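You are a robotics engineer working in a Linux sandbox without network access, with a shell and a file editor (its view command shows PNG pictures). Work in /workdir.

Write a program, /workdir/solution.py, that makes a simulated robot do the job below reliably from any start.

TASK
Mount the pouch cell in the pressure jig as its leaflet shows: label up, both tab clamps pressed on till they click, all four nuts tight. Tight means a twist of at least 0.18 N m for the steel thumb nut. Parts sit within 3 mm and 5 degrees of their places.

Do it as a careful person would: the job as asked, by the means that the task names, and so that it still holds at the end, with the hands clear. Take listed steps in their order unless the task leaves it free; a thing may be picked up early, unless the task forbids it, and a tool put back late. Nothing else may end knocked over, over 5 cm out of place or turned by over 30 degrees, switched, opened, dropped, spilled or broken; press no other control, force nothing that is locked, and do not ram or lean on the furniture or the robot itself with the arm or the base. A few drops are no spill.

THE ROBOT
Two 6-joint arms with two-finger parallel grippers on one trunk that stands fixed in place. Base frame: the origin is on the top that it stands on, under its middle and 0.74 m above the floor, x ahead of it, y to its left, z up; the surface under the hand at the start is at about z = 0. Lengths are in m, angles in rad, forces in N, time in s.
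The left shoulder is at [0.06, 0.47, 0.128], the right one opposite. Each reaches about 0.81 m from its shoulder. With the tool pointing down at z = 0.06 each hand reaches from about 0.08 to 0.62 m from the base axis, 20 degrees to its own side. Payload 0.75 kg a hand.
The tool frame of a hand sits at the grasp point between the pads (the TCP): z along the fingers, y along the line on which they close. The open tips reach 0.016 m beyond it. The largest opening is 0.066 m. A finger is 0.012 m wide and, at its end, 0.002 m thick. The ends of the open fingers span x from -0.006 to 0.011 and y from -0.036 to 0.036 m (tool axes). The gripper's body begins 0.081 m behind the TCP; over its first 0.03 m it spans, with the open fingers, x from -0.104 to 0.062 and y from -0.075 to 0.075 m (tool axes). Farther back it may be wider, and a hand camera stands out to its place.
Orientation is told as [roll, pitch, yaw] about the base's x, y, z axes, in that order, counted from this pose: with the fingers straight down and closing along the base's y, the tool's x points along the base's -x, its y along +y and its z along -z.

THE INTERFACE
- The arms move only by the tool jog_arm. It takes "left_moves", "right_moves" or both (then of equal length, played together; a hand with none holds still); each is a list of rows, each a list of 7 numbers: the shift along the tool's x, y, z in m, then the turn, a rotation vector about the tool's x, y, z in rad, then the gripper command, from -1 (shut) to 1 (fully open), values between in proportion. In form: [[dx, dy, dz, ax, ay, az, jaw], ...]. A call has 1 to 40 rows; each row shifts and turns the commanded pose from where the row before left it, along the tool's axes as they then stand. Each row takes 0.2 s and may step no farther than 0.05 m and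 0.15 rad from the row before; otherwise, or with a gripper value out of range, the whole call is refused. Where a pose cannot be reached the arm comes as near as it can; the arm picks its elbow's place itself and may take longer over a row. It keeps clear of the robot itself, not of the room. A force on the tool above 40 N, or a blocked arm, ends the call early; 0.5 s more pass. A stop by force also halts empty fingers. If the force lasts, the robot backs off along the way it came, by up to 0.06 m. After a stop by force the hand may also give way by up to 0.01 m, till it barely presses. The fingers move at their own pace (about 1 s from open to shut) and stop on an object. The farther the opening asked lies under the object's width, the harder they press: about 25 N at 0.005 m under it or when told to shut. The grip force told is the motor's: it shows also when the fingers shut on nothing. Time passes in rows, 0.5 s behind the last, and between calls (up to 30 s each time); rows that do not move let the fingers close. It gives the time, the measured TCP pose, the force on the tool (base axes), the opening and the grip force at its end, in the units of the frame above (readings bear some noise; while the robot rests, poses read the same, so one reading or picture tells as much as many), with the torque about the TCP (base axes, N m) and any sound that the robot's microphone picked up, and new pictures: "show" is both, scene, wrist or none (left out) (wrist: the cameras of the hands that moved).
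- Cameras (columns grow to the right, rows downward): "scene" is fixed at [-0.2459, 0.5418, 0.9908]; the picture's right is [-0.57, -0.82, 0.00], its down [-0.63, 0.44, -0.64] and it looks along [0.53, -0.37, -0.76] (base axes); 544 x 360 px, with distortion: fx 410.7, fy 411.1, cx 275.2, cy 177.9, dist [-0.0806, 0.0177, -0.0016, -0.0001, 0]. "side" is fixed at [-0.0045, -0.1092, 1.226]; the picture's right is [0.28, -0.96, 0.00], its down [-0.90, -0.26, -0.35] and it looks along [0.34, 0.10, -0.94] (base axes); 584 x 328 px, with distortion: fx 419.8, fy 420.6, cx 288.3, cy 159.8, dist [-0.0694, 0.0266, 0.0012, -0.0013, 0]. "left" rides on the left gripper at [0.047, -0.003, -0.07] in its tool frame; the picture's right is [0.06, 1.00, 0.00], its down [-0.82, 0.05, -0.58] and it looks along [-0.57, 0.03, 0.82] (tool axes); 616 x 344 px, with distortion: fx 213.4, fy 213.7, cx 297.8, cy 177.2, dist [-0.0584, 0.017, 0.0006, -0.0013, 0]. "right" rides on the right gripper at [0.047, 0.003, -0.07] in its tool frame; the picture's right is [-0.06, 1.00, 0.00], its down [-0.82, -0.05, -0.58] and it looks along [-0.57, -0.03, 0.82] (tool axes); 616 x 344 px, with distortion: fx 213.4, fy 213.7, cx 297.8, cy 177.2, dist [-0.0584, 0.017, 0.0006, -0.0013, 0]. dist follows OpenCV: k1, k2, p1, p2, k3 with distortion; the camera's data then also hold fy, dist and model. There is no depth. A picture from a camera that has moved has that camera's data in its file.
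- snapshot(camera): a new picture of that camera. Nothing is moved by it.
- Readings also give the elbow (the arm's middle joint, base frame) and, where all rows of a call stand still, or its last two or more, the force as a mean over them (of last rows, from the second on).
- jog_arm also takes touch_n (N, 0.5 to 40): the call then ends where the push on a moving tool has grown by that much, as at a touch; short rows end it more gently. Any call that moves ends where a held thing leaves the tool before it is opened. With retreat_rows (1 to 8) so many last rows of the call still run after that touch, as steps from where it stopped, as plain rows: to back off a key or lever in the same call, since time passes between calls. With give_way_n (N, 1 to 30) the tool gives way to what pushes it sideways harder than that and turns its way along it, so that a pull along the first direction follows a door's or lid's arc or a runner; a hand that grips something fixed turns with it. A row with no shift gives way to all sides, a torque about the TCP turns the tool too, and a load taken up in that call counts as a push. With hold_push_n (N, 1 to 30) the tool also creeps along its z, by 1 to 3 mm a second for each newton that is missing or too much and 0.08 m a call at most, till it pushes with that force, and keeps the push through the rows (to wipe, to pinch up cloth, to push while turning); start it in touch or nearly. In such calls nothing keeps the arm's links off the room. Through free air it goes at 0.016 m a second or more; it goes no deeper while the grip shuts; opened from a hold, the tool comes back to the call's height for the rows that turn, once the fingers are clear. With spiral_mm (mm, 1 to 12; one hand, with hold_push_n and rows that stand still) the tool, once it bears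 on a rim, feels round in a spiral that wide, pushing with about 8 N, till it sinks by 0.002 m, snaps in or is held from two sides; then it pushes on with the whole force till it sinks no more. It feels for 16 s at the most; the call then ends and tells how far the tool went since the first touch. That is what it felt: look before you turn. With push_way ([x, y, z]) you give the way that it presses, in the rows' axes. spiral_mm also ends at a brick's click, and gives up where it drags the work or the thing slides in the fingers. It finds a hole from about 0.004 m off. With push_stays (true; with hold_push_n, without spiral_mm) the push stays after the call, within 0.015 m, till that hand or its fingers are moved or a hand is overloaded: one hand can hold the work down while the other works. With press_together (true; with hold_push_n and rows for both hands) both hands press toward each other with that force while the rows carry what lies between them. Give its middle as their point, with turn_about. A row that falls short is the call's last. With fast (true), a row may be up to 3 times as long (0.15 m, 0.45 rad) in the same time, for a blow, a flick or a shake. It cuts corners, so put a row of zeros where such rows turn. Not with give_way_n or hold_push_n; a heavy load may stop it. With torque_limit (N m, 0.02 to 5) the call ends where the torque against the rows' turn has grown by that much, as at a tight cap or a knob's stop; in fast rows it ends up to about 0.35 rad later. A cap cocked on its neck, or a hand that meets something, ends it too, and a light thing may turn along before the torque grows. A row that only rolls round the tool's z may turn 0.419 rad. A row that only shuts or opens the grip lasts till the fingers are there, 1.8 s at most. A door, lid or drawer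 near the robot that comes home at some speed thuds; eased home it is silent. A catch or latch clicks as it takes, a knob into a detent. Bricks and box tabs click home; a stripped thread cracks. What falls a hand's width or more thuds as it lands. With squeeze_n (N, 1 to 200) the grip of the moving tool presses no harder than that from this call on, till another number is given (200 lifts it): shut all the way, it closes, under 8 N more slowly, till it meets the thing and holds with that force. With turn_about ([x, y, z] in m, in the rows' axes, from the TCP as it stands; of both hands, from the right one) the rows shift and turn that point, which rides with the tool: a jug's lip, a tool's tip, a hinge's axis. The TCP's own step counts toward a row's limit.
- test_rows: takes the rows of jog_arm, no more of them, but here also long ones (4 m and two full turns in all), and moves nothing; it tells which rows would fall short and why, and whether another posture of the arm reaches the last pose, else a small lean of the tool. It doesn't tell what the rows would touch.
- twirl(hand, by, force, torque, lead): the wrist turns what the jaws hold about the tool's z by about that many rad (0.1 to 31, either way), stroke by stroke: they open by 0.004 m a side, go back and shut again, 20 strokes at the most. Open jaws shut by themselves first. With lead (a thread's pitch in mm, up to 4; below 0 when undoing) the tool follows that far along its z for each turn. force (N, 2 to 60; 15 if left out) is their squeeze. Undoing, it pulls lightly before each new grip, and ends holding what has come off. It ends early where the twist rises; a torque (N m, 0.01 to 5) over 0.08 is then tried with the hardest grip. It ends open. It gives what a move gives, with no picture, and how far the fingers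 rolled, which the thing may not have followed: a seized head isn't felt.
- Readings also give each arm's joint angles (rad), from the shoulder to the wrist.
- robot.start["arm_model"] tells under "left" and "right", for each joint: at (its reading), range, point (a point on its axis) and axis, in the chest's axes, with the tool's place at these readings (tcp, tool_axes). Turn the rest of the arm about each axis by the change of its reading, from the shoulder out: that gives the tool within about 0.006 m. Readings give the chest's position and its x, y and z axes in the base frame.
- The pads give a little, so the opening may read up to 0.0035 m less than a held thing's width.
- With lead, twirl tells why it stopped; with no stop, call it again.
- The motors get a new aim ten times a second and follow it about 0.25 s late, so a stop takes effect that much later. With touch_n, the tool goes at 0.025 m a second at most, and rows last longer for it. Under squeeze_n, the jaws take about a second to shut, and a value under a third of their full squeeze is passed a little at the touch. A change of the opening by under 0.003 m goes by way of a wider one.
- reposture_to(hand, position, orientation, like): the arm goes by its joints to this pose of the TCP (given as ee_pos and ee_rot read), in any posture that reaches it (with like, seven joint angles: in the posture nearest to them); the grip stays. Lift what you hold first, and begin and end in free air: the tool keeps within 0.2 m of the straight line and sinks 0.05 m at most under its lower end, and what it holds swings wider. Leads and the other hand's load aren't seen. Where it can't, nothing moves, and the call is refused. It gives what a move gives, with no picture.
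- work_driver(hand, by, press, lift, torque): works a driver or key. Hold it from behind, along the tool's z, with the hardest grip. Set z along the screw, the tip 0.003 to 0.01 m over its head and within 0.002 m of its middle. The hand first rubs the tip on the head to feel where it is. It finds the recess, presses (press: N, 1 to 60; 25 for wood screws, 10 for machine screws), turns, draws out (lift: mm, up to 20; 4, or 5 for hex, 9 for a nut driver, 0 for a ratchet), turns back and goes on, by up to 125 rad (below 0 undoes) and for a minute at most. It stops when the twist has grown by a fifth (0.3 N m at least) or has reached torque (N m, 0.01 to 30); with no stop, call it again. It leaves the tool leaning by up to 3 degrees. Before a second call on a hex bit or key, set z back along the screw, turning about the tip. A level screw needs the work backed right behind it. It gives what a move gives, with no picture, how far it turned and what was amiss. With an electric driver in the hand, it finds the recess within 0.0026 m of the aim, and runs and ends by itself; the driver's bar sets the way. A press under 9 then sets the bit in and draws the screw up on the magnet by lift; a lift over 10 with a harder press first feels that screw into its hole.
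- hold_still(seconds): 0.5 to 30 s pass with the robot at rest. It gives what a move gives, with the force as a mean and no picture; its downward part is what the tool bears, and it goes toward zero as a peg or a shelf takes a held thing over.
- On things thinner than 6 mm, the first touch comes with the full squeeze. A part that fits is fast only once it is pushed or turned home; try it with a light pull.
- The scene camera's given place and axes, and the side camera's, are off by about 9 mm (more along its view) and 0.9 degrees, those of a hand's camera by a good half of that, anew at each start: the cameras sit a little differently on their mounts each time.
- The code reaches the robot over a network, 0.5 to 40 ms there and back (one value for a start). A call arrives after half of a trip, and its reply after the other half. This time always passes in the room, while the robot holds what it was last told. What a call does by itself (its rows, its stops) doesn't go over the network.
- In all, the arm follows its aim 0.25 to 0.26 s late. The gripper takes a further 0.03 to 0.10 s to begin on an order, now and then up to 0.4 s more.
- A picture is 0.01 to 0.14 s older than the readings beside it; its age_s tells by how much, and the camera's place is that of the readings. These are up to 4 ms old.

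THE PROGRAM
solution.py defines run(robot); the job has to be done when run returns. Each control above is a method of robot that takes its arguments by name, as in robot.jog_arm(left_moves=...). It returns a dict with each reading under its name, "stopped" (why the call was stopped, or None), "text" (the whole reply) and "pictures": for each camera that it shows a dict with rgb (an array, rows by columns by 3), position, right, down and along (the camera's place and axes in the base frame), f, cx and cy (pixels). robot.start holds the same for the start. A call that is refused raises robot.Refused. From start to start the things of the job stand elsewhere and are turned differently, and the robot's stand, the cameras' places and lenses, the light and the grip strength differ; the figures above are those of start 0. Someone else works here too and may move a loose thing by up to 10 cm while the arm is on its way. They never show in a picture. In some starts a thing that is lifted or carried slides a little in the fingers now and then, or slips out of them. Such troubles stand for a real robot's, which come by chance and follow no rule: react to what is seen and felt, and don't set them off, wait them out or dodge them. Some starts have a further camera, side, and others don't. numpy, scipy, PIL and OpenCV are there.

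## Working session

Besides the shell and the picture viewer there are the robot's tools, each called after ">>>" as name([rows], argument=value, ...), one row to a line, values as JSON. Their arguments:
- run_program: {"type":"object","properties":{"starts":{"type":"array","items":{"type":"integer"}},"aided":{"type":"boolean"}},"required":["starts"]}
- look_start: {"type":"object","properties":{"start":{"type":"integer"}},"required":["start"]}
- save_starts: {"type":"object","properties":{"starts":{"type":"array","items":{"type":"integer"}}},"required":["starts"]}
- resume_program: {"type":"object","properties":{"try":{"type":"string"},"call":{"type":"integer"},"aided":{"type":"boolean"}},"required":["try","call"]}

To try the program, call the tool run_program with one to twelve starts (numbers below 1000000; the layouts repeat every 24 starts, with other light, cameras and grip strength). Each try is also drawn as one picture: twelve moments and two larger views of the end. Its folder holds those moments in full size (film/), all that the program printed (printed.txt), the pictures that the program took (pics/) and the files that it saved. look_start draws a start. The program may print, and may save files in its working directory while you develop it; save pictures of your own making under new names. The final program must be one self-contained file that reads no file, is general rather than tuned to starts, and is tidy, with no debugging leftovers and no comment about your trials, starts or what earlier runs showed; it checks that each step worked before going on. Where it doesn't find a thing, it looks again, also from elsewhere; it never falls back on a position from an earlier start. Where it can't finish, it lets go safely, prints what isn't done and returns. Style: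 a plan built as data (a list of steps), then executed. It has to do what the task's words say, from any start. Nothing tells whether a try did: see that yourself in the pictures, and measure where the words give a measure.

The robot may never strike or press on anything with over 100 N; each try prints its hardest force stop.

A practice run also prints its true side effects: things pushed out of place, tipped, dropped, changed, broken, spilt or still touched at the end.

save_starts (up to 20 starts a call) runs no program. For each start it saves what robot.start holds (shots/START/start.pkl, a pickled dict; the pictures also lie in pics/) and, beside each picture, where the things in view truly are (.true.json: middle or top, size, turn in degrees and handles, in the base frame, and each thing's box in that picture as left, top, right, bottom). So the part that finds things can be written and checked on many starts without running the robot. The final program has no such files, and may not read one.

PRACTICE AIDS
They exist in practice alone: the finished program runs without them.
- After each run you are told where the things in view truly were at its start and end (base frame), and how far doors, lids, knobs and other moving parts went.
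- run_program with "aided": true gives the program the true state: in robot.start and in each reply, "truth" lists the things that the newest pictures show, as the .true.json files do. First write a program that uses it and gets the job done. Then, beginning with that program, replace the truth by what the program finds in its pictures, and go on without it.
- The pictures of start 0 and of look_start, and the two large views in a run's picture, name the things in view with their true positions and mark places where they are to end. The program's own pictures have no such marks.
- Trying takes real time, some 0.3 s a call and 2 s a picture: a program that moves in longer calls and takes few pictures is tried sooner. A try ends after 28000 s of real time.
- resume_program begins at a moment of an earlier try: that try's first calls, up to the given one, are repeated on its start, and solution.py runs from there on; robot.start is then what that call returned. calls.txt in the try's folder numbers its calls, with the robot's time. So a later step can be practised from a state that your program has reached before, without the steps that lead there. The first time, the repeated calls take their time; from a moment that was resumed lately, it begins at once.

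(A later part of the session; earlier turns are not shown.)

```bash
cd /workdir && sed -n 1790,2212p solution.py
```

```text
        if self.held:
            self.let_go(12 * MM)


# ---------------------------------------------------------------- mounting

NUDGES = MM * np.vstack([np.zeros((2, 3)), 0.7 * spokes(4), 1.4 * spokes(6)])
GUIDE_MOUTH = 22 * MM       # over the base; from there the guides lead a pad or the cell down
LOWEST_TIP = 20.3 * MM      # with the fingertips any lower, the wide-open fingers come down on the posts
BLADE = 9 * MM
LEAD_IN = 3.5 * MM          # the bare tip of a post, over which a nut slides
PITCH = 1.25 * MM
# Ways in which the jig may have been pushed; the first is not at all.
SHOVES = [frame(offset, about(2, degrees * DEG))
          for degrees in (0, -7, 7) for offset in MM * np.vstack([np.zeros(3), 8 * spokes(6)])]
WOUND = 2.75                # how far the wrist rolls either way in a stroke
SLACK = 4.0                 # so many rad short of the top plate a nut is left until all are on
SNUG = 0.12                 # N m
TIGHT = 0.19, 0.25          # N m: the least that passes, and what is aimed for if the fingers have the strength
GRIP_LEVER = 0.0102         # the twist at which the fingers slip on a nut, for each newton of their squeeze


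class Fitter(Handler):
    """Mounts parts on the jig."""

    def __init__(self, robot):
        super().__init__(robot)
        self.unsure = None          # the part last brought to the jig and its seat, till it is seen to sit there
        self.bites = {}             # for the nuts that resist: the wrist's angle at which the fingers catch the knurl

    @property
    def jig(self):
        for jig in self.bench.loose(JIG):
            return jig
        raise Trouble("the jig is not in sight")

    def mounted(self, kind, place):
        return next((body for body in self.bench.bodies if body.kind is kind and body.seat is not None
                     and length(body.seat[:2, 3] - MM * np.array(place[:2])) < 5 * MM), None)

    def survey(self):
        self.get_bearings()
        if not self.refit_jig(self.look_round(self.jig)):
            raise Trouble("the jig is not where it seemed to be")

    def refit_jig(self, views):
        """Follows the jig by its own edges and those of the parts on it; tells whether the pictures show it."""
        jig = self.jig
        riders = [body for body in self.bench.bodies if body.seat is not None]
        whole = Shape(*JIG.shape.pieces,
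                      *[piece.moved(body.seat) for body in riders for piece in body.kind.shape.pieces])
        blockers = self.bench.near(jig.middle, 0.1, jig, *riders)

        def fitted(start, doubt):
            pose = fit(whole, start, views, blockers, doubt, (8, 4, 2))
            return agreement(whole, pose, views, blockers), pose

        sliding, rocking = doubt_of(2, 0.01, 0.01, 1.5), doubt_of(2, 2, 2, 1.5)
        score, pose = fitted(jig.pose, sliding)
        if score < 1.5 * Bench.CONVINCING:
            score, pose = clearly_best([(score, pose), *[fitted(jig.pose @ shove, sliding) for shove in SHOVES[1:]]])
        rocked = fitted(pose, rocking)
        tilted = len(views) > 1 and max(lean(pose), lean(rocked[1])) > 1 * DEG
        score, pose = max((score, pose), rocked, key=first) if tilted else clearly_best([(score, pose), rocked])
        if score > Bench.CONVINCING:
            jig.pose = pose
        for body in riders:
            body.pose = jig.pose @ body.seat
        return score > Bench.CONVINCING

    def recover(self):
        """Empties the hand, then makes sure of the jig: it may have been pushed, or a part may lie on it."""
        super().recover()
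        for nudge in (0.0, 0.2, -0.2) if self.bench else ():
            if self.bench.loose(JIG) and self.review_jig():
                break
            views, before = self.tour(nudge), self.bench.loose(JIG)
            self.bench.bodies = [body for body in self.bench.bodies if body.kind is not JIG]
            self.bench.search(JIG, Evidence(views, *WORK_AREA), views)
            self.bench.bodies += [] if self.bench.loose(JIG) else before

    def review_jig(self):
        """Looks at the jig, and on it for a part that fell near it; tells whether the pictures show the jig."""
        fallen, self.fallen = self.fallen, None
        if not fallen or length((fallen.middle - self.jig.middle)[:2]) > 0.13:
            return self.refit_jig(self.look_round(self.jig))
        self.bench.bodies.remove(fallen)
        views = self.look_round(self.jig, ALOOF)
        for found in self.bench.rummage(fallen.kind, self.jig, views):
            fallen.pose = found.pose
        self.bench.bodies.append(fallen)
        return self.refit_jig(views)

    def over(self, seat, height):
        """The tool pose that has the held part so high over its seat."""
        return self.jig.pose @ seat @ frame(height * UP, about(0, self.held.kind.dip)) @ self.grip.hold

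    def height_over(self, seat):
        return (inverse(self.jig.pose @ seat) @ self.arm.tool @ inverse(self.grip.hold))[2, 3]

    def insist_on_hold(self, least):
        """Makes sure that the part is still square in the fingers, and at least so deep between them."""
        overlap = FINGERTIP[2] - carry(inverse(self.grip.hold), self.held.kind.shape.top)[2]
        if overlap < least or lean(self.grip.hold) > 14 * DEG:
            raise Trouble(f"the {self.held.kind.name} has slid too far in the fingers")

    def sight(self):
        """Measures the held part and the jig in one picture, and gives that picture."""
        view = self.arm.look()
        self.check_hold(view)
        self.insist_on_hold(-MM)
        bare = in_sight(view, self.jig.skin, [(self.held.kind.shape, self.held.pose)])[1].mean()
        if bare > 0.2 and not self.refit_jig([view]):
            raise Trouble("the jig is not where it was")
        return view

    def bring(self, kind, place, mouth, release=0.0):
        """Fetches a part and holds it just over the mouth of its place; gives the seat with the turn chosen."""
        self.fetch(kind, self.jig.pose @ frame(MM * np.array(place) + release * UP, about(0, kind.dip)))
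        self.insist_on_hold(2.2 * MM)
        seat = frame(MM * np.array(place)) @ turned(heading(inverse(self.jig.pose) @ self.grip.end))
        self.unsure = self.held, seat
        among_posts = abs(place[1]) < 45
        above = self.over(seat, (POST_HEIGHT + 22 - place[2]) * MM if among_posts else mouth + 30 * MM)
        behind = above @ frame((-20 * MM, 0, 0))
        self.travel(behind if among_posts and self.rig.joints(behind) is not None else above)
        view = self.sight()
        if kind is NUT:
            post = self.jig.pose @ frame(seat[:3, 3] * [1, 1, 0])
            tip = fit(post_tip_shape(), post, [view], [(NUT.shape, self.held.pose)], doubt_of(1.5, 0.01, 0.01, 0.01))
            seat = shifted(seat, (inverse(post) @ tip)[:3, 3])
        self.arm.glide(shifted(self.over(seat, 0), (self.arm.tool - self.over(seat, 0))[2, 3] * UP),
                       self.over(seat, mouth + 7 * MM))
        self.check_hold(self.arm.look())
        return seat

    def enter(self, seat, mouth, depth):
        """Lowers the held part by some depth into the mouth of its seat; from the rim it lifts and tries beside."""
        for nudge in NUDGES:
            aimed = shifted(seat, nudge)
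            self.arm.settle(self.over(aimed, mouth + 2 * MM), 0.7 * MM)
            self.arm.push(self.over(aimed, mouth - depth))
            short = self.arm.miss(self.over(seat, mouth - depth))
            if short[2] < 2.8 * MM and length(short[:2]) < 4 * MM:
                return
            self.arm.push(self.over(seat, mouth + 7 * MM))
            self.sight()
        raise Trouble(f"the {self.held.kind.name} does not go onto its seat")

    def sits(self, body, seat, views):
        """Whether pictures show a body on its seat; where they show it near there, that becomes its pose."""
        self.refit_jig(views)
        shape, blockers = body.kind.shape, self.bench.near(self.jig.middle, 0.1, body)
        pose = fit(shape, self.jig.pose @ seat, views, blockers, doubt_of(2, 2, 3, 3))
        score = agreement(shape, pose, views, blockers)
        off = inverse(self.jig.pose @ seat) @ pose
        if score < (Bench.CERTAIN if len(views) == 1 else Bench.CONVINCING):
            return False
        body.pose, body.score = pose, score
        raised = (carry(off, shape.skin) - shape.skin)[:, 2].max()
        return (length(off[:2, 3]) < 2.3 * MM and (not body.kind.period or abs(heading(off)) < 4 * DEG)
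                and -3.5 * MM < raised < (2.2 if len(views) == 1 else 3.1) * MM)

    def verify(self, body, seat):
        """Books a body as mounted if it is seen on its seat, at a glance or from all round."""
        self.arm.open(WIDEST)
        body.seat = None
        if (self.sits(body, seat, [self.arm.look()])
                or self.sits(body, seat, self.look_round(Body(body.kind, self.jig.pose @ seat)))):
            body.seat, body.pose, self.unsure = seat, self.jig.pose @ seat, None
        return body.seat is not None

    def sits_after_all(self):
        """Whether the part of an attempt that went wrong has come to sit on its place nonetheless."""
        return self.unsure is not None and self.unsure[0] in self.bench.bodies and self.verify(*self.unsure)

    def see_home(self, body, seat, force):
        """Makes sure that a part just let go sits on its seat; if it only rides high it is pressed down."""
        if self.verify(body, seat):
            return
        if length((body.pose - self.jig.pose @ seat)[:2, 3]) < 3 * MM:
            self.press_down(body, seat, force)
            if self.verify(body, seat):
                return
        raise Trouble(f"the {body.kind.name} does not sit on its place")

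    def press_down(self, body, seat, force):
        """Presses on the middle of a body with the shut fingertips."""
        top = self.jig.pose @ seat @ frame(body.kind.shape.top)
        touch = Planner(self.rig, self.bench, body).poke(top)
        self.arm.open(POKING)
        self.travel(shifted(touch, 30 * MM * UP))
        self.arm.glide(shifted(touch, 10 * MM * UP))
        self.arm.push(shifted(touch, -MM * UP), 2 * MM)
        self.arm.press(force)
        self.arm.push(shifted(touch, 70 * MM * UP), 10 * MM)

    def lay_in(self, kind, place):
        """Lays a pad or the cell between the guides."""
        if self.sits_after_all():
            return
        mouth = GUIDE_MOUTH - place[2] * MM
        seat = self.bring(kind, place, mouth + 5.5 * MM, mouth)
        body, tip = self.held, carry(self.grip.hold, FINGERTIP * UP)
        if abs(tip[1]) > 4 * MM:
            raise Trouble(f"the {kind.name} has slid too far in the fingers")
        release = max(LOWEST_TIP - tip[2] - seat[2, 3], MM)
        self.arm.settle(self.over(seat, mouth + 4.5 * MM), 0.6 * MM)
        self.arm.push(self.over(seat, release), 3 * MM)
        self.let_go(4 * MM, 80 * MM)
        self.see_home(body, seat, 3)

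    def clip_on(self, kind, place):
        """Presses a clamp onto its terminal till it clicks; one that will not is taken off and put on anew."""
        if clamp := self.mounted(kind, place):
            clamp.seat = None
        if not self.sits_after_all():
            seat = self.bring(kind, place, BLADE)
            clamp, catches = self.held, self.arm.catches
            self.enter(seat, BLADE, 6.5 * MM)
            self.arm.push(self.over(seat, -1.5 * MM), 2 * MM)
            for _ in range(3):
                if self.arm.catches <= catches:
                    self.arm.press(4)
            self.let_go(5 * MM, 50 * MM)
            self.see_home(clamp, seat, 10)
        self.keep_clipped()

    def keep_clipped(self):
        """Presses on the mounted clamps in turn till all their catches have been heard to take."""
        clamps = [body for body in reversed(self.bench.bodies)
                  if body.kind in (RED_CLAMP, BLACK_CLAMP) and body.seat is not None]
        for force, clamp in itertools.product((10, 18), clamps):
            if self.arm.catches < len(clamps):
                self.press_down(clamp, clamp.seat, force)
        if self.arm.catches < len(clamps):
            raise Trouble("a clamp does not click onto its terminal")

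    def thread_on(self, kind, place):
        """Lowers a plate or a spring down the posts."""
        if self.sits_after_all():
            return
        mouth = (POST_HEIGHT - place[2]) * MM
        seat = self.bring(kind, place, mouth)
        body = self.held
        self.enter(seat, mouth, 7 * MM)
        self.arm.push(self.over(seat, 0), 5 * MM)
        if self.height_over(seat) > 4 * MM:
            raise Trouble(f"the {kind.name} does not go all the way down")
        self.let_go(7 * MM, mouth + 20 * MM)
        if not self.verify(body, seat):
            raise Trouble(f"the {kind.name} does not sit on its place")

    def round_nut(self, nut, start, end, pitch=0.0, step=0.4):
        """Joint angles that take the fingers round a nut, from one angle of the wrist to another."""
        def tool(yaw, sunk):
            return (nut.pose @ pointing_down(MM * np.array(NUT_PINCH.point) - sunk * UP, yaw)
                    @ frame((-NUT_PINCH.ahead * MM, 0, -PINCH_DEPTH)))

        straight = self.rig.kinematics.bearing(nut.middle) - heading(nut.pose)
        straight -= self.arm.joints(tool(straight, 0))[5]
        return [self.arm.joints(tool(straight + angle, pitch * (start - angle) / (2 * np.pi)))
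                for angle in np.linspace(start, end, int(abs(end - start) / step) + 2)]

    def spot_nut(self, nut):
        """Finds a nut on its post anew, and with it the axis to turn about."""
        view = self.arm.look()
        self.refit_jig([view])
        seen = fit(NUT.shape, nut.pose, [view], [], doubt_of(2, 1, 0.3, 1), (10, 5, 2))
        score = edge_agreement(NUT.shape, seen, [view], [])
        off = (inverse(nut.pose) @ seen)[:3, 3]
        if score < Bench.CONVINCING or length(off[:2]) > 4 * MM:
            raise Trouble("the nut is not to be seen on its post")
        if abs(off[2]) > 1.8 * MM:      # for less, the count of turns tells its height better
            nut.seat = shifted(nut.seat, 0.7 * off[2] * UP)
        nut.pose = self.jig.pose @ nut.seat @ frame(off * [1, 1, 0])

    def reach_nut(self, nut):
        """Brings the open fingers, wound back, round a nut on its post."""
        arm = self.arm
        arm.jaws = (NUT_PINCH.width + 14) * MM
        start = np.clip(self.bites.pop(nut, WOUND), 0, WOUND)
        self.travel(shifted(self.rig.tool(self.round_nut(nut, start, start)[0]), LIFT * UP))
        self.spot_nut(nut)
        around = self.rig.tool(self.round_nut(nut, start, start)[0])
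        arm.glide(shifted(around, 16 * MM * UP))
        arm.glide(around)
        arm.settle(around, MM)
        self.spot_nut(nut)

    def wind_back(self, nut):
        self.arm.jaws = (NUT_PINCH.width + 10) * MM
        self.arm.follow(self.round_nut(nut, self.arm.q[5], WOUND), wait=2, fast=True)
        self.arm.learn()
        self.spot_nut(nut)

    def turn_nut(self, nut, angle, torque, step):
        """Grips a nut and turns it on by an angle; gives the angle at which it resisted that torque, or infinity."""
        arm, start = self.arm, self.arm.q[5]
        arm.open(NUT_PINCH.width * MM - SQUEEZE)
        if abs(arm.opening - (NUT_PINCH.width - 1) * MM) > 3 * MM:
            raise Trouble("the fingers have not closed on the nut")
        arm.follow(self.round_nut(nut, start, start - angle, PITCH, step), fast=True, torque_limit=torque)
        free = start - arm.q[5] if arm.resisted else np.inf
        if arm.resisted and torque > SNUG:
            # The wrist overruns the stop and comes back, which may undo the nut a little.
            way, opening = self.round_nut(nut, arm.q[5], arm.q[5] - 0.24, PITCH, step), arm.opening
            arm.play([arm.aim + q - way[0] for q in way[1:]])
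            slipped = arm.opening > opening + 0.7 * MM
            self.bites[nut] = start - free if slipped else arm.q[5]
        sunk = frame(PITCH * (arm.q[5] - start) / (2 * np.pi) * UP)
        nut.seat, nut.pose = nut.seat @ sunk, nut.pose @ sunk
        return free

    def leave_nut(self):
        self.arm.open((NUT_PINCH.width + 12) * MM)
        self.arm.push(shifted(self.arm.tool, LIFT * UP), 10 * MM)
        self.arm.resync()

    def screw_on(self, kind, place):
        """Sets a nut on its post and runs it down to just over the top plate, which is to stay level."""
        self.sits_after_all()
        nut = self.mounted(kind, place)
        if nut and self.verify(nut, nut.seat):
            self.reach_nut(nut)
        else:
            seat = self.bring(kind, (*place[:2], POST_HEIGHT - LEAD_IN / MM), LEAD_IN)
            self.enter(seat, LEAD_IN, 4.5 * MM)
            nut, self.held, self.unsure = self.held, None, None
            nut.seat, nut.pose = frame((*MM * np.array(place[:2]), seat[2, 3])), self.jig.pose @ seat
        for _ in range(12):
            left = angle_to(nut, place) - SLACK
            stroke = np.clip(left, 0.1, self.arm.q[5] + WOUND)
            resisted = self.turn_nut(nut, stroke, SNUG, 0.4 if left > 5 else 0.25) < np.inf
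            if left < stroke + 0.3 or resisted and left < 6:
                return self.leave_nut()
            self.wind_back(nut)
        raise Trouble("the nut does not run down its post")

    def tighten(self, places):
        """Gives the nuts a short stroke each, round after round, till in one round all resist almost at once."""
        due = places
        for torque in np.linspace(np.clip(GRIP_LEVER * self.arm.strength, *TIGHT), TIGHT[0], 20).tolist():
            free = []
            for place in due:
                nut = self.mounted(NUT, place)
                self.reach_nut(nut)
                stroke = np.clip(0.3 * angle_to(nut, place) + 1, 0.8, 2.2)
                free.append(self.turn_nut(nut, stroke, torque, 0.07 * stroke / 0.8))
                self.leave_nut()
            if due == places and max(free) < 0.22:
                return print(f"All four nuts resist a twist of {torque:.2f} N m.")
            due = [place for place, angle in zip(due, free) if angle == np.inf] or places
        raise Trouble("the nuts do not get tight")


def angle_to(nut, place):
    """How far a nut has to be turned to come down to a place."""
    return 2 * np.pi * (nut.seat[2, 3] - place[2] * MM) / PITCH


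# ---------------------------------------------------------------- the plan

ATTEMPTS = 7


@dataclass
class Step:
    words: str
    action: object      # a method of Fitter; it raises Trouble unless it sees or feels that it has worked
    arguments: tuple = ()


def build_plan():
    """The steps in the leaflet's order; places are in mm from the middle of the cell's bed."""
    posts = list(enumerate(POSTS, 1))
    return [
        Step("look the table over", Fitter.survey),
        Step("lay in the lower pad", Fitter.lay_in, (PAD, (0, 0, 0))),
        Step("lay in the cell, label up", Fitter.lay_in, (CELL, (0, 0, 8))),
        Step("press on the red clamp", Fitter.clip_on, (RED_CLAMP, (16, -68.5, 13.5))),
        Step("press on the black clamp", Fitter.clip_on, (BLACK_CLAMP, (-16, -68.5, 13.5))),
        Step("lay in the upper pad", Fitter.lay_in, (PAD, (0, 0, 18))),
        Step("put on the pressure plate", Fitter.thread_on, (PRESSURE_PLATE, (0, 0, 26))),
        *[Step(f"put on spring {n}", Fitter.thread_on, (SPRING, (*post, 34.5))) for n, post in posts],
        Step("put on the top plate", Fitter.thread_on, (TOP_PLATE, (0, 0, 64))),
        *[Step(f"screw on nut {n}", Fitter.screw_on, (NUT, (*post, 72))) for n, post in posts],
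        Step("tighten the nuts crosswise", Fitter.tighten, ([(*post, 72) for post in POSTS],)),
        Step("see that both clamps hold", Fitter.keep_clipped),
    ]


LEAVING = [Step("lower what is still held", Fitter.lower_load), Step("let go", Fitter.release_load),
           Step("draw the hand clear", Fitter.clear_off)]


def succeeds(robot, words, action, *arguments):
    try:
        action(*arguments)
    except (Trouble, robot.Refused, ArithmeticError, LookupError, ValueError, cv2.error) as trouble:
        print(f"{words}: {trouble}")
        return False
    return True


def carry_out(robot, fitter, step):
    """Tries a step till it has worked; after each failure the hand is emptied and drawn clear."""
    for _ in range(ATTEMPTS):
        if succeeds(robot, step.words, step.action, fitter, *step.arguments):
            return True
        if not any(succeeds(robot, "get clear", fitter.recover) for _ in range(3)):
            break
    return False


def run(robot):
    fitter = Fitter(robot)
    steps = build_plan()
    while steps and carry_out(robot, fitter, steps[0]):
        steps.pop(0)
    for step in LEAVING:
        succeeds(robot, step.words, step.action, fitter)
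    print("Not done: " + "; ".join(step.words for step in steps) if steps else "The cell is mounted.")
```

```bash
cd /workdir && cat > dev/chk.py <<'EOF'
import numpy as np, sys
from scipy.optimize import least_squares
from scipy.spatial.transform import Rotation as R
# name: list of (pos, yaw)
D={
156:dict(jig=[(346,229,56,8)],pad=[(342,251,25,-172),(342,251,43,-172)],cell=[(345,233,34,8)],pp=[(342,251,61,-172)],tp=[(343,251,100,-172)],sp=[(396,228,70),(388,288,70)],bk=[(336,181,41,7)],rd=[(368,185,41,7)],nut=[(396,228,100),(289,274,100),(388,287,100),(297,215,100)]),
157:dict(jig=[(178,203,53,-37)],pad=[(192,221,23,143),(191,221,41,143)],cell=[(181,206,32,-37)],pp=[(190,221,58,143)],tp=[(189,222,98,-37)],sp=[(249,216,70),(133,228,66),(168,275,66)],bk=[(138,176,36,-38)],rd=[(164,156,38,-37)],nut=[(211,168,99),(247,216,100),(167,275,96),(131,227,95)]),
158:dict(jig=[(313,246,56,-92)],pad=[(336,245,44,-91),(335,244,26,89)],cell=[(317,245,35,-92)],pp=[(335,245,61,-92)],tp=[(336,245,100,-91)],sp=[(367,294,70),(304,196,70),(364,194,70),(307,296,70)],bk=[(267,263,41,-92)],rd=[(266,231,41,-91)],nut=[(367,294,100),(304,196,100),(307,296,100),(364,194,100)]),
159:dict(jig=[(297,210,56,-90)],pad=[(321,210,44,-91),(320,210,26,-90)],cell=[(303,211,35,-91)],pp=[(320,210,61,90)],tp=[(321,210,100,-90)],sp=[(350,260,70),(290,260,70)],bk=[(252,227,41,-90)],rd=[(251,195,41,-90)],nut=[(290,260,100),(350,160,100),(350,260,100),(290,160,100)]),
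160:dict(jig=[(298,211,56,-90)],pad=[(320,211,25,90),(321,211,43,90)],cell=[(302,211,34,-90)],pp=[(321,211,61,-90)],tp=[(321,212,100,-90)],sp=[(291,161,70),(351,261,70)],bk=[(252,227,41,-90)],rd=[(252,195,41,-90)],nut=[(291,261,100),(290,161,100),(350,161,100),(351,261,100)]),
161:dict(jig=[(284,234,56,-80)],pad=[(307,238,25,-80),(306,239,43,100)],cell=[(289,235,34,-80)],pp=[(307,238,61,-80)],tp=[(307,239,100,-80)],sp=[(268,282,70),(328,293,70),(285,184,70),(345,194,70)],bk=[(236,242,41,-80)],rd=[(242,211,41,-81)],nut=[(344,194,100),(268,282,100),(285,184,100),(327,292,100)]),
162:dict(jig=[(297,210,56,-90)],pad=[(320,210,25,-91),(320,211,43,90)],cell=[(302,210,34,-90)],pp=[(320,211,61,-91)],tp=[(320,210,100,90)],sp=[(350,161,70),(291,260,70),(290,160,70),(350,260,70)],bk=[(251,227,41,-91)],rd=[(251,195,41,-90)],nut=[(290,161,100),(350,260,100),(290,261,100),(350,160,100)]),
163:dict(jig=[(303,207,56,86)],pad=[(281,208,44,86),(281,208,26,86)],cell=[(298,207,35,86)],pp=[(280,208,61,86)],tp=[(280,208,100,-94)],sp=[(253,260,70),(313,256,71),(307,156,70),(246,161,70)],bk=[(347,187,41,86)],rd=[(350,219,41,86)],nut=[(306,156,100),(247,160,100),(254,260,100),(314,256,100)]),
164:dict(jig=[(149,184,53,5)],pad=[(147,207,40,5),(148,206,22,5)],cell=[(148,189,32,5)],pp=[(146,207,58,-175)],tp=[(145,207,97,-175)],sp=[(98,172,66),(93,232,65),(198,182,69),(193,241,68)],bk=[(138,137,38,5)],rd=[(169,139,39,5)],nut=[(192,242,98),(198,182,99),(98,173,96),(93,233,94)]),
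165:dict(jig=[(197,204,53,-16)],pad=[(204,225,23,-15),(203,226,41,-15)],cell=[(198,208,32,-15)],pp=[(202,226,58,-16)],tp=[(199,226,98,-16)],sp=[(161,269,65),(258,241,71),(145,211,65),(241,184,71)],bk=[(170,164,37,-16)],rd=[(201,155,39,-15)],nut=[(160,268,95),(256,242,101),(144,211,95),(240,184,101)]),
166:dict(jig=[(206,182,53,92)],pad=[(184,181,40,-88),(185,181,22,92)],cell=[(202,182,32,92)],pp=[(183,181,57,-88)],tp=[(180,181,97,-88)],sp=[(154,130,65),(211,232,69),(214,132,69),(151,231,65)],bk=[(253,167,41,92)],rd=[(252,199,41,93)],nut=[(152,131,95),(212,132,99),(150,230,95),(209,232,99)]),
167:dict(jig=[(298,210,56,-91)],pad=[(320,210,25,89),(321,211,43,89)],cell=[(302,211,34,-91)],pp=[(320,211,61,-91)],tp=[(321,211,100,-91)],sp=[(290,161,70),(291,260,70),(351,260,70),(350,160,70)],bk=[(252,227,41,-90)],rd=[(251,195,41,-90)],nut=[(351,260,100),(350,160,100),(291,260,100),(290,160,100)]),
}
P=[(-50,-30),(50,30),(50,-30),(-50,30)]
M=dict(jig=[(0,-22.5,56)],pad=[(0,0,25.3),(0,0,43.3)],cell=[(0,-18,34.3)],pp=[(0,0,61)],tp=[(0,0,100)],sp=[(*p,70) for p in P],bk=[(-16,-68.5,41)],rd=[(16,-68.5,41)],nut=[(*p,100) for p in P])
for s,d in D.items():
    def res(x):
        r=R.from_euler('xyz',x[3:]).as_matrix();out=[]
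        for k,v in d.items():
            m=np.array(M[k])@r.T+x[:3]
            for p in v:
                e=m-p[:3];out.append(e[np.linalg.norm(e,axis=1).argmin()])
        return np.concatenate(out)
    x=least_squares(res,[*d['pp'][0][:2],0,0,0,np.radians(d['jig'][0][3])]).x
    e=np.linalg.norm(res(x).reshape(-1,3),axis=1)
    a=max(abs((p[3]-d['jig'][0][3]+(90 if k in('pad','pp','tp') else 180))%(180 if k in('pad','pp','tp') else 360)-(90 if k in('pad','pp','tp') else 180)) for k,v in d.items() for p in v if len(p)>3)
    print(s,'worst %.1f mm'%e.max(),'turn',a,'tilt %.1f'%np.degrees(np.hypot(*x[3:5])))
EOF
python dev/chk.py; ls runs/044_start165/pics | wc -l; ls runs/044_start165/pics | tail -5; head -30 runs/044_start165/calls.txt | cut -c1-200; cat dev/sh.py
```

```text
156 worst 0.6 mm turn 1 tilt 0.1
157 worst 1.5 mm turn 1 tilt 2.4
158 worst 1.1 mm turn 1 tilt 0.2
159 worst 1.2 mm turn 1 tilt 0.1
160 worst 1.0 mm turn 0 tilt 0.1
161 worst 1.0 mm turn 1 tilt 0.1
162 worst 1.0 mm turn 1 tilt 0.1
163 worst 1.0 mm turn 0 tilt 0.2
164 worst 1.1 mm turn 0 tilt 2.0
165 worst 0.9 mm turn 1 tilt 3.4
166 worst 1.0 mm turn 1 tilt 3.2
167 worst 0.9 mm turn 1 tilt 0.2
704
989_left.png
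996_left.json
996_left.png
999_left.json
999_left.png
1 0.8 s reposture_to
2 2.7 s jog_arm
3 2.8 s snapshot
4 4.5 s jog_arm
5 4.5 s snapshot
6 6.3 s jog_arm
7 6.3 s snapshot
8 8.7 s jog_arm
9 8.7 s snapshot
10 10.4 s jog_arm
11 10.5 s snapshot
12 12.8 s jog_arm
13 12.8 s snapshot
14 14.8 s jog_arm
15 14.8 s snapshot
16 16.6 s jog_arm
17 16.6 s snapshot
18 18.0 s jog_arm
19 18.0 s snapshot
20 19.4 s jog_arm
21 19.4 s snapshot
22 20.9 s jog_arm
23 21.0 s snapshot
24 22.7 s jog_arm
25 22.8 s snapshot
26 24.1 s jog_arm
27 24.1 s snapshot
28 25.7 s jog_arm
29 25.7 s snapshot
30 27.9 s jog_arm
from load import *
# sh.py run [tag substring | from-to calls] [size] [full]
KN={k.name:k for k in KINDS+[MAT]}
def dbg(n):
    D=pickle.load(open(glob.glob(f'runs/{n}/state*.pkl')[0],'rb'));D['SH']=calls(n,'shown');st=pickle.load(open(f'runs/{n}/calls.pkl','rb'))['r'];rig=Rig(st);rig.adopt(D['errors']);rig.stand=D['stand'];rig.gains=D['gains'];S=[]
    for c,tag,rgb,q,op,B in D['SH']:
        v=View.__new__(View);v.rig,v.q,v.opening,v.rgb=rig,q,op,cv2.imdecode(rgb,1);v.place();v.call=c;v.tag=tag;v.items=[(KN[a].shape,P) for a,P in B];v.names=[a for a,P in B];S.append(v)
    return rig,S,D
if __name__=='__main__':
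    ims=[];size=int(sys.argv[3]) if len(sys.argv)>3 else 150;full=len(sys.argv)>4
    for n in sys.argv[1].split(','):
      rig,S,D=dbg(n);a=sys.argv[2] if len(sys.argv)>2 else ''
      for v in S:
        if (int(a.split('-')[0])<=v.call<=int(a.split('-')[1]) if '-' in a else a in v.tag):
            im=draw(v,v.items,1,False) if full else draw(v,v.items,3,size=size);cv2.putText(im,str(v.call),(2,12),0,.4,(0,255,255));ims.append(im)
    mont(ims,'v/a.png',2 if full else 1500//size)
```

```bash
cd /workdir && cat > dev/mo.py <<'EOF'
import cv2,glob,sys,os,numpy as np
A=[];B=[]
for d in sorted(glob.glob(f'runs/{sys.argv[1]}_*')):
    F=sorted(glob.glob(d+'/pics/*_left.png'),key=lambda f:int(os.path.basename(f).split('_')[0]))
    best=None
    for f in F[:len(F)//2]:
        im=cv2.imread(f);h=cv2.cvtColor(im,cv2.COLOR_BGR2HSV).astype(int)[60:300,160:460]
        am=((h[...,0]>=15)&(h[...,0]<=21)&(h[...,1]>130)&(h[...,2]>120));rd=((h[...,0]<4)|(h[...,0]>175))&(h[...,1]>130)
        if am.sum()>450 and rd.sum()>200: best=f
    for L,f in((A,best),(B,F[-2])):
        im=cv2.imread(f)[20:320,110:490].copy();cv2.putText(im,d[-3:]+' '+os.path.basename(f)[:4],(2,14),0,.5,(0,255,255));L.append(im)
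for L,n in((A,'a'),(B,'b')):
    while len(L)%4:L.append(L[0]*0)
    cv2.imwrite(f'v/{n}.png',np.vstack([np.hstack(L[i:i+4]) for i in range(0,len(L),4)]))
EOF
python dev/mo.py 044
```

```text
(no output)
```

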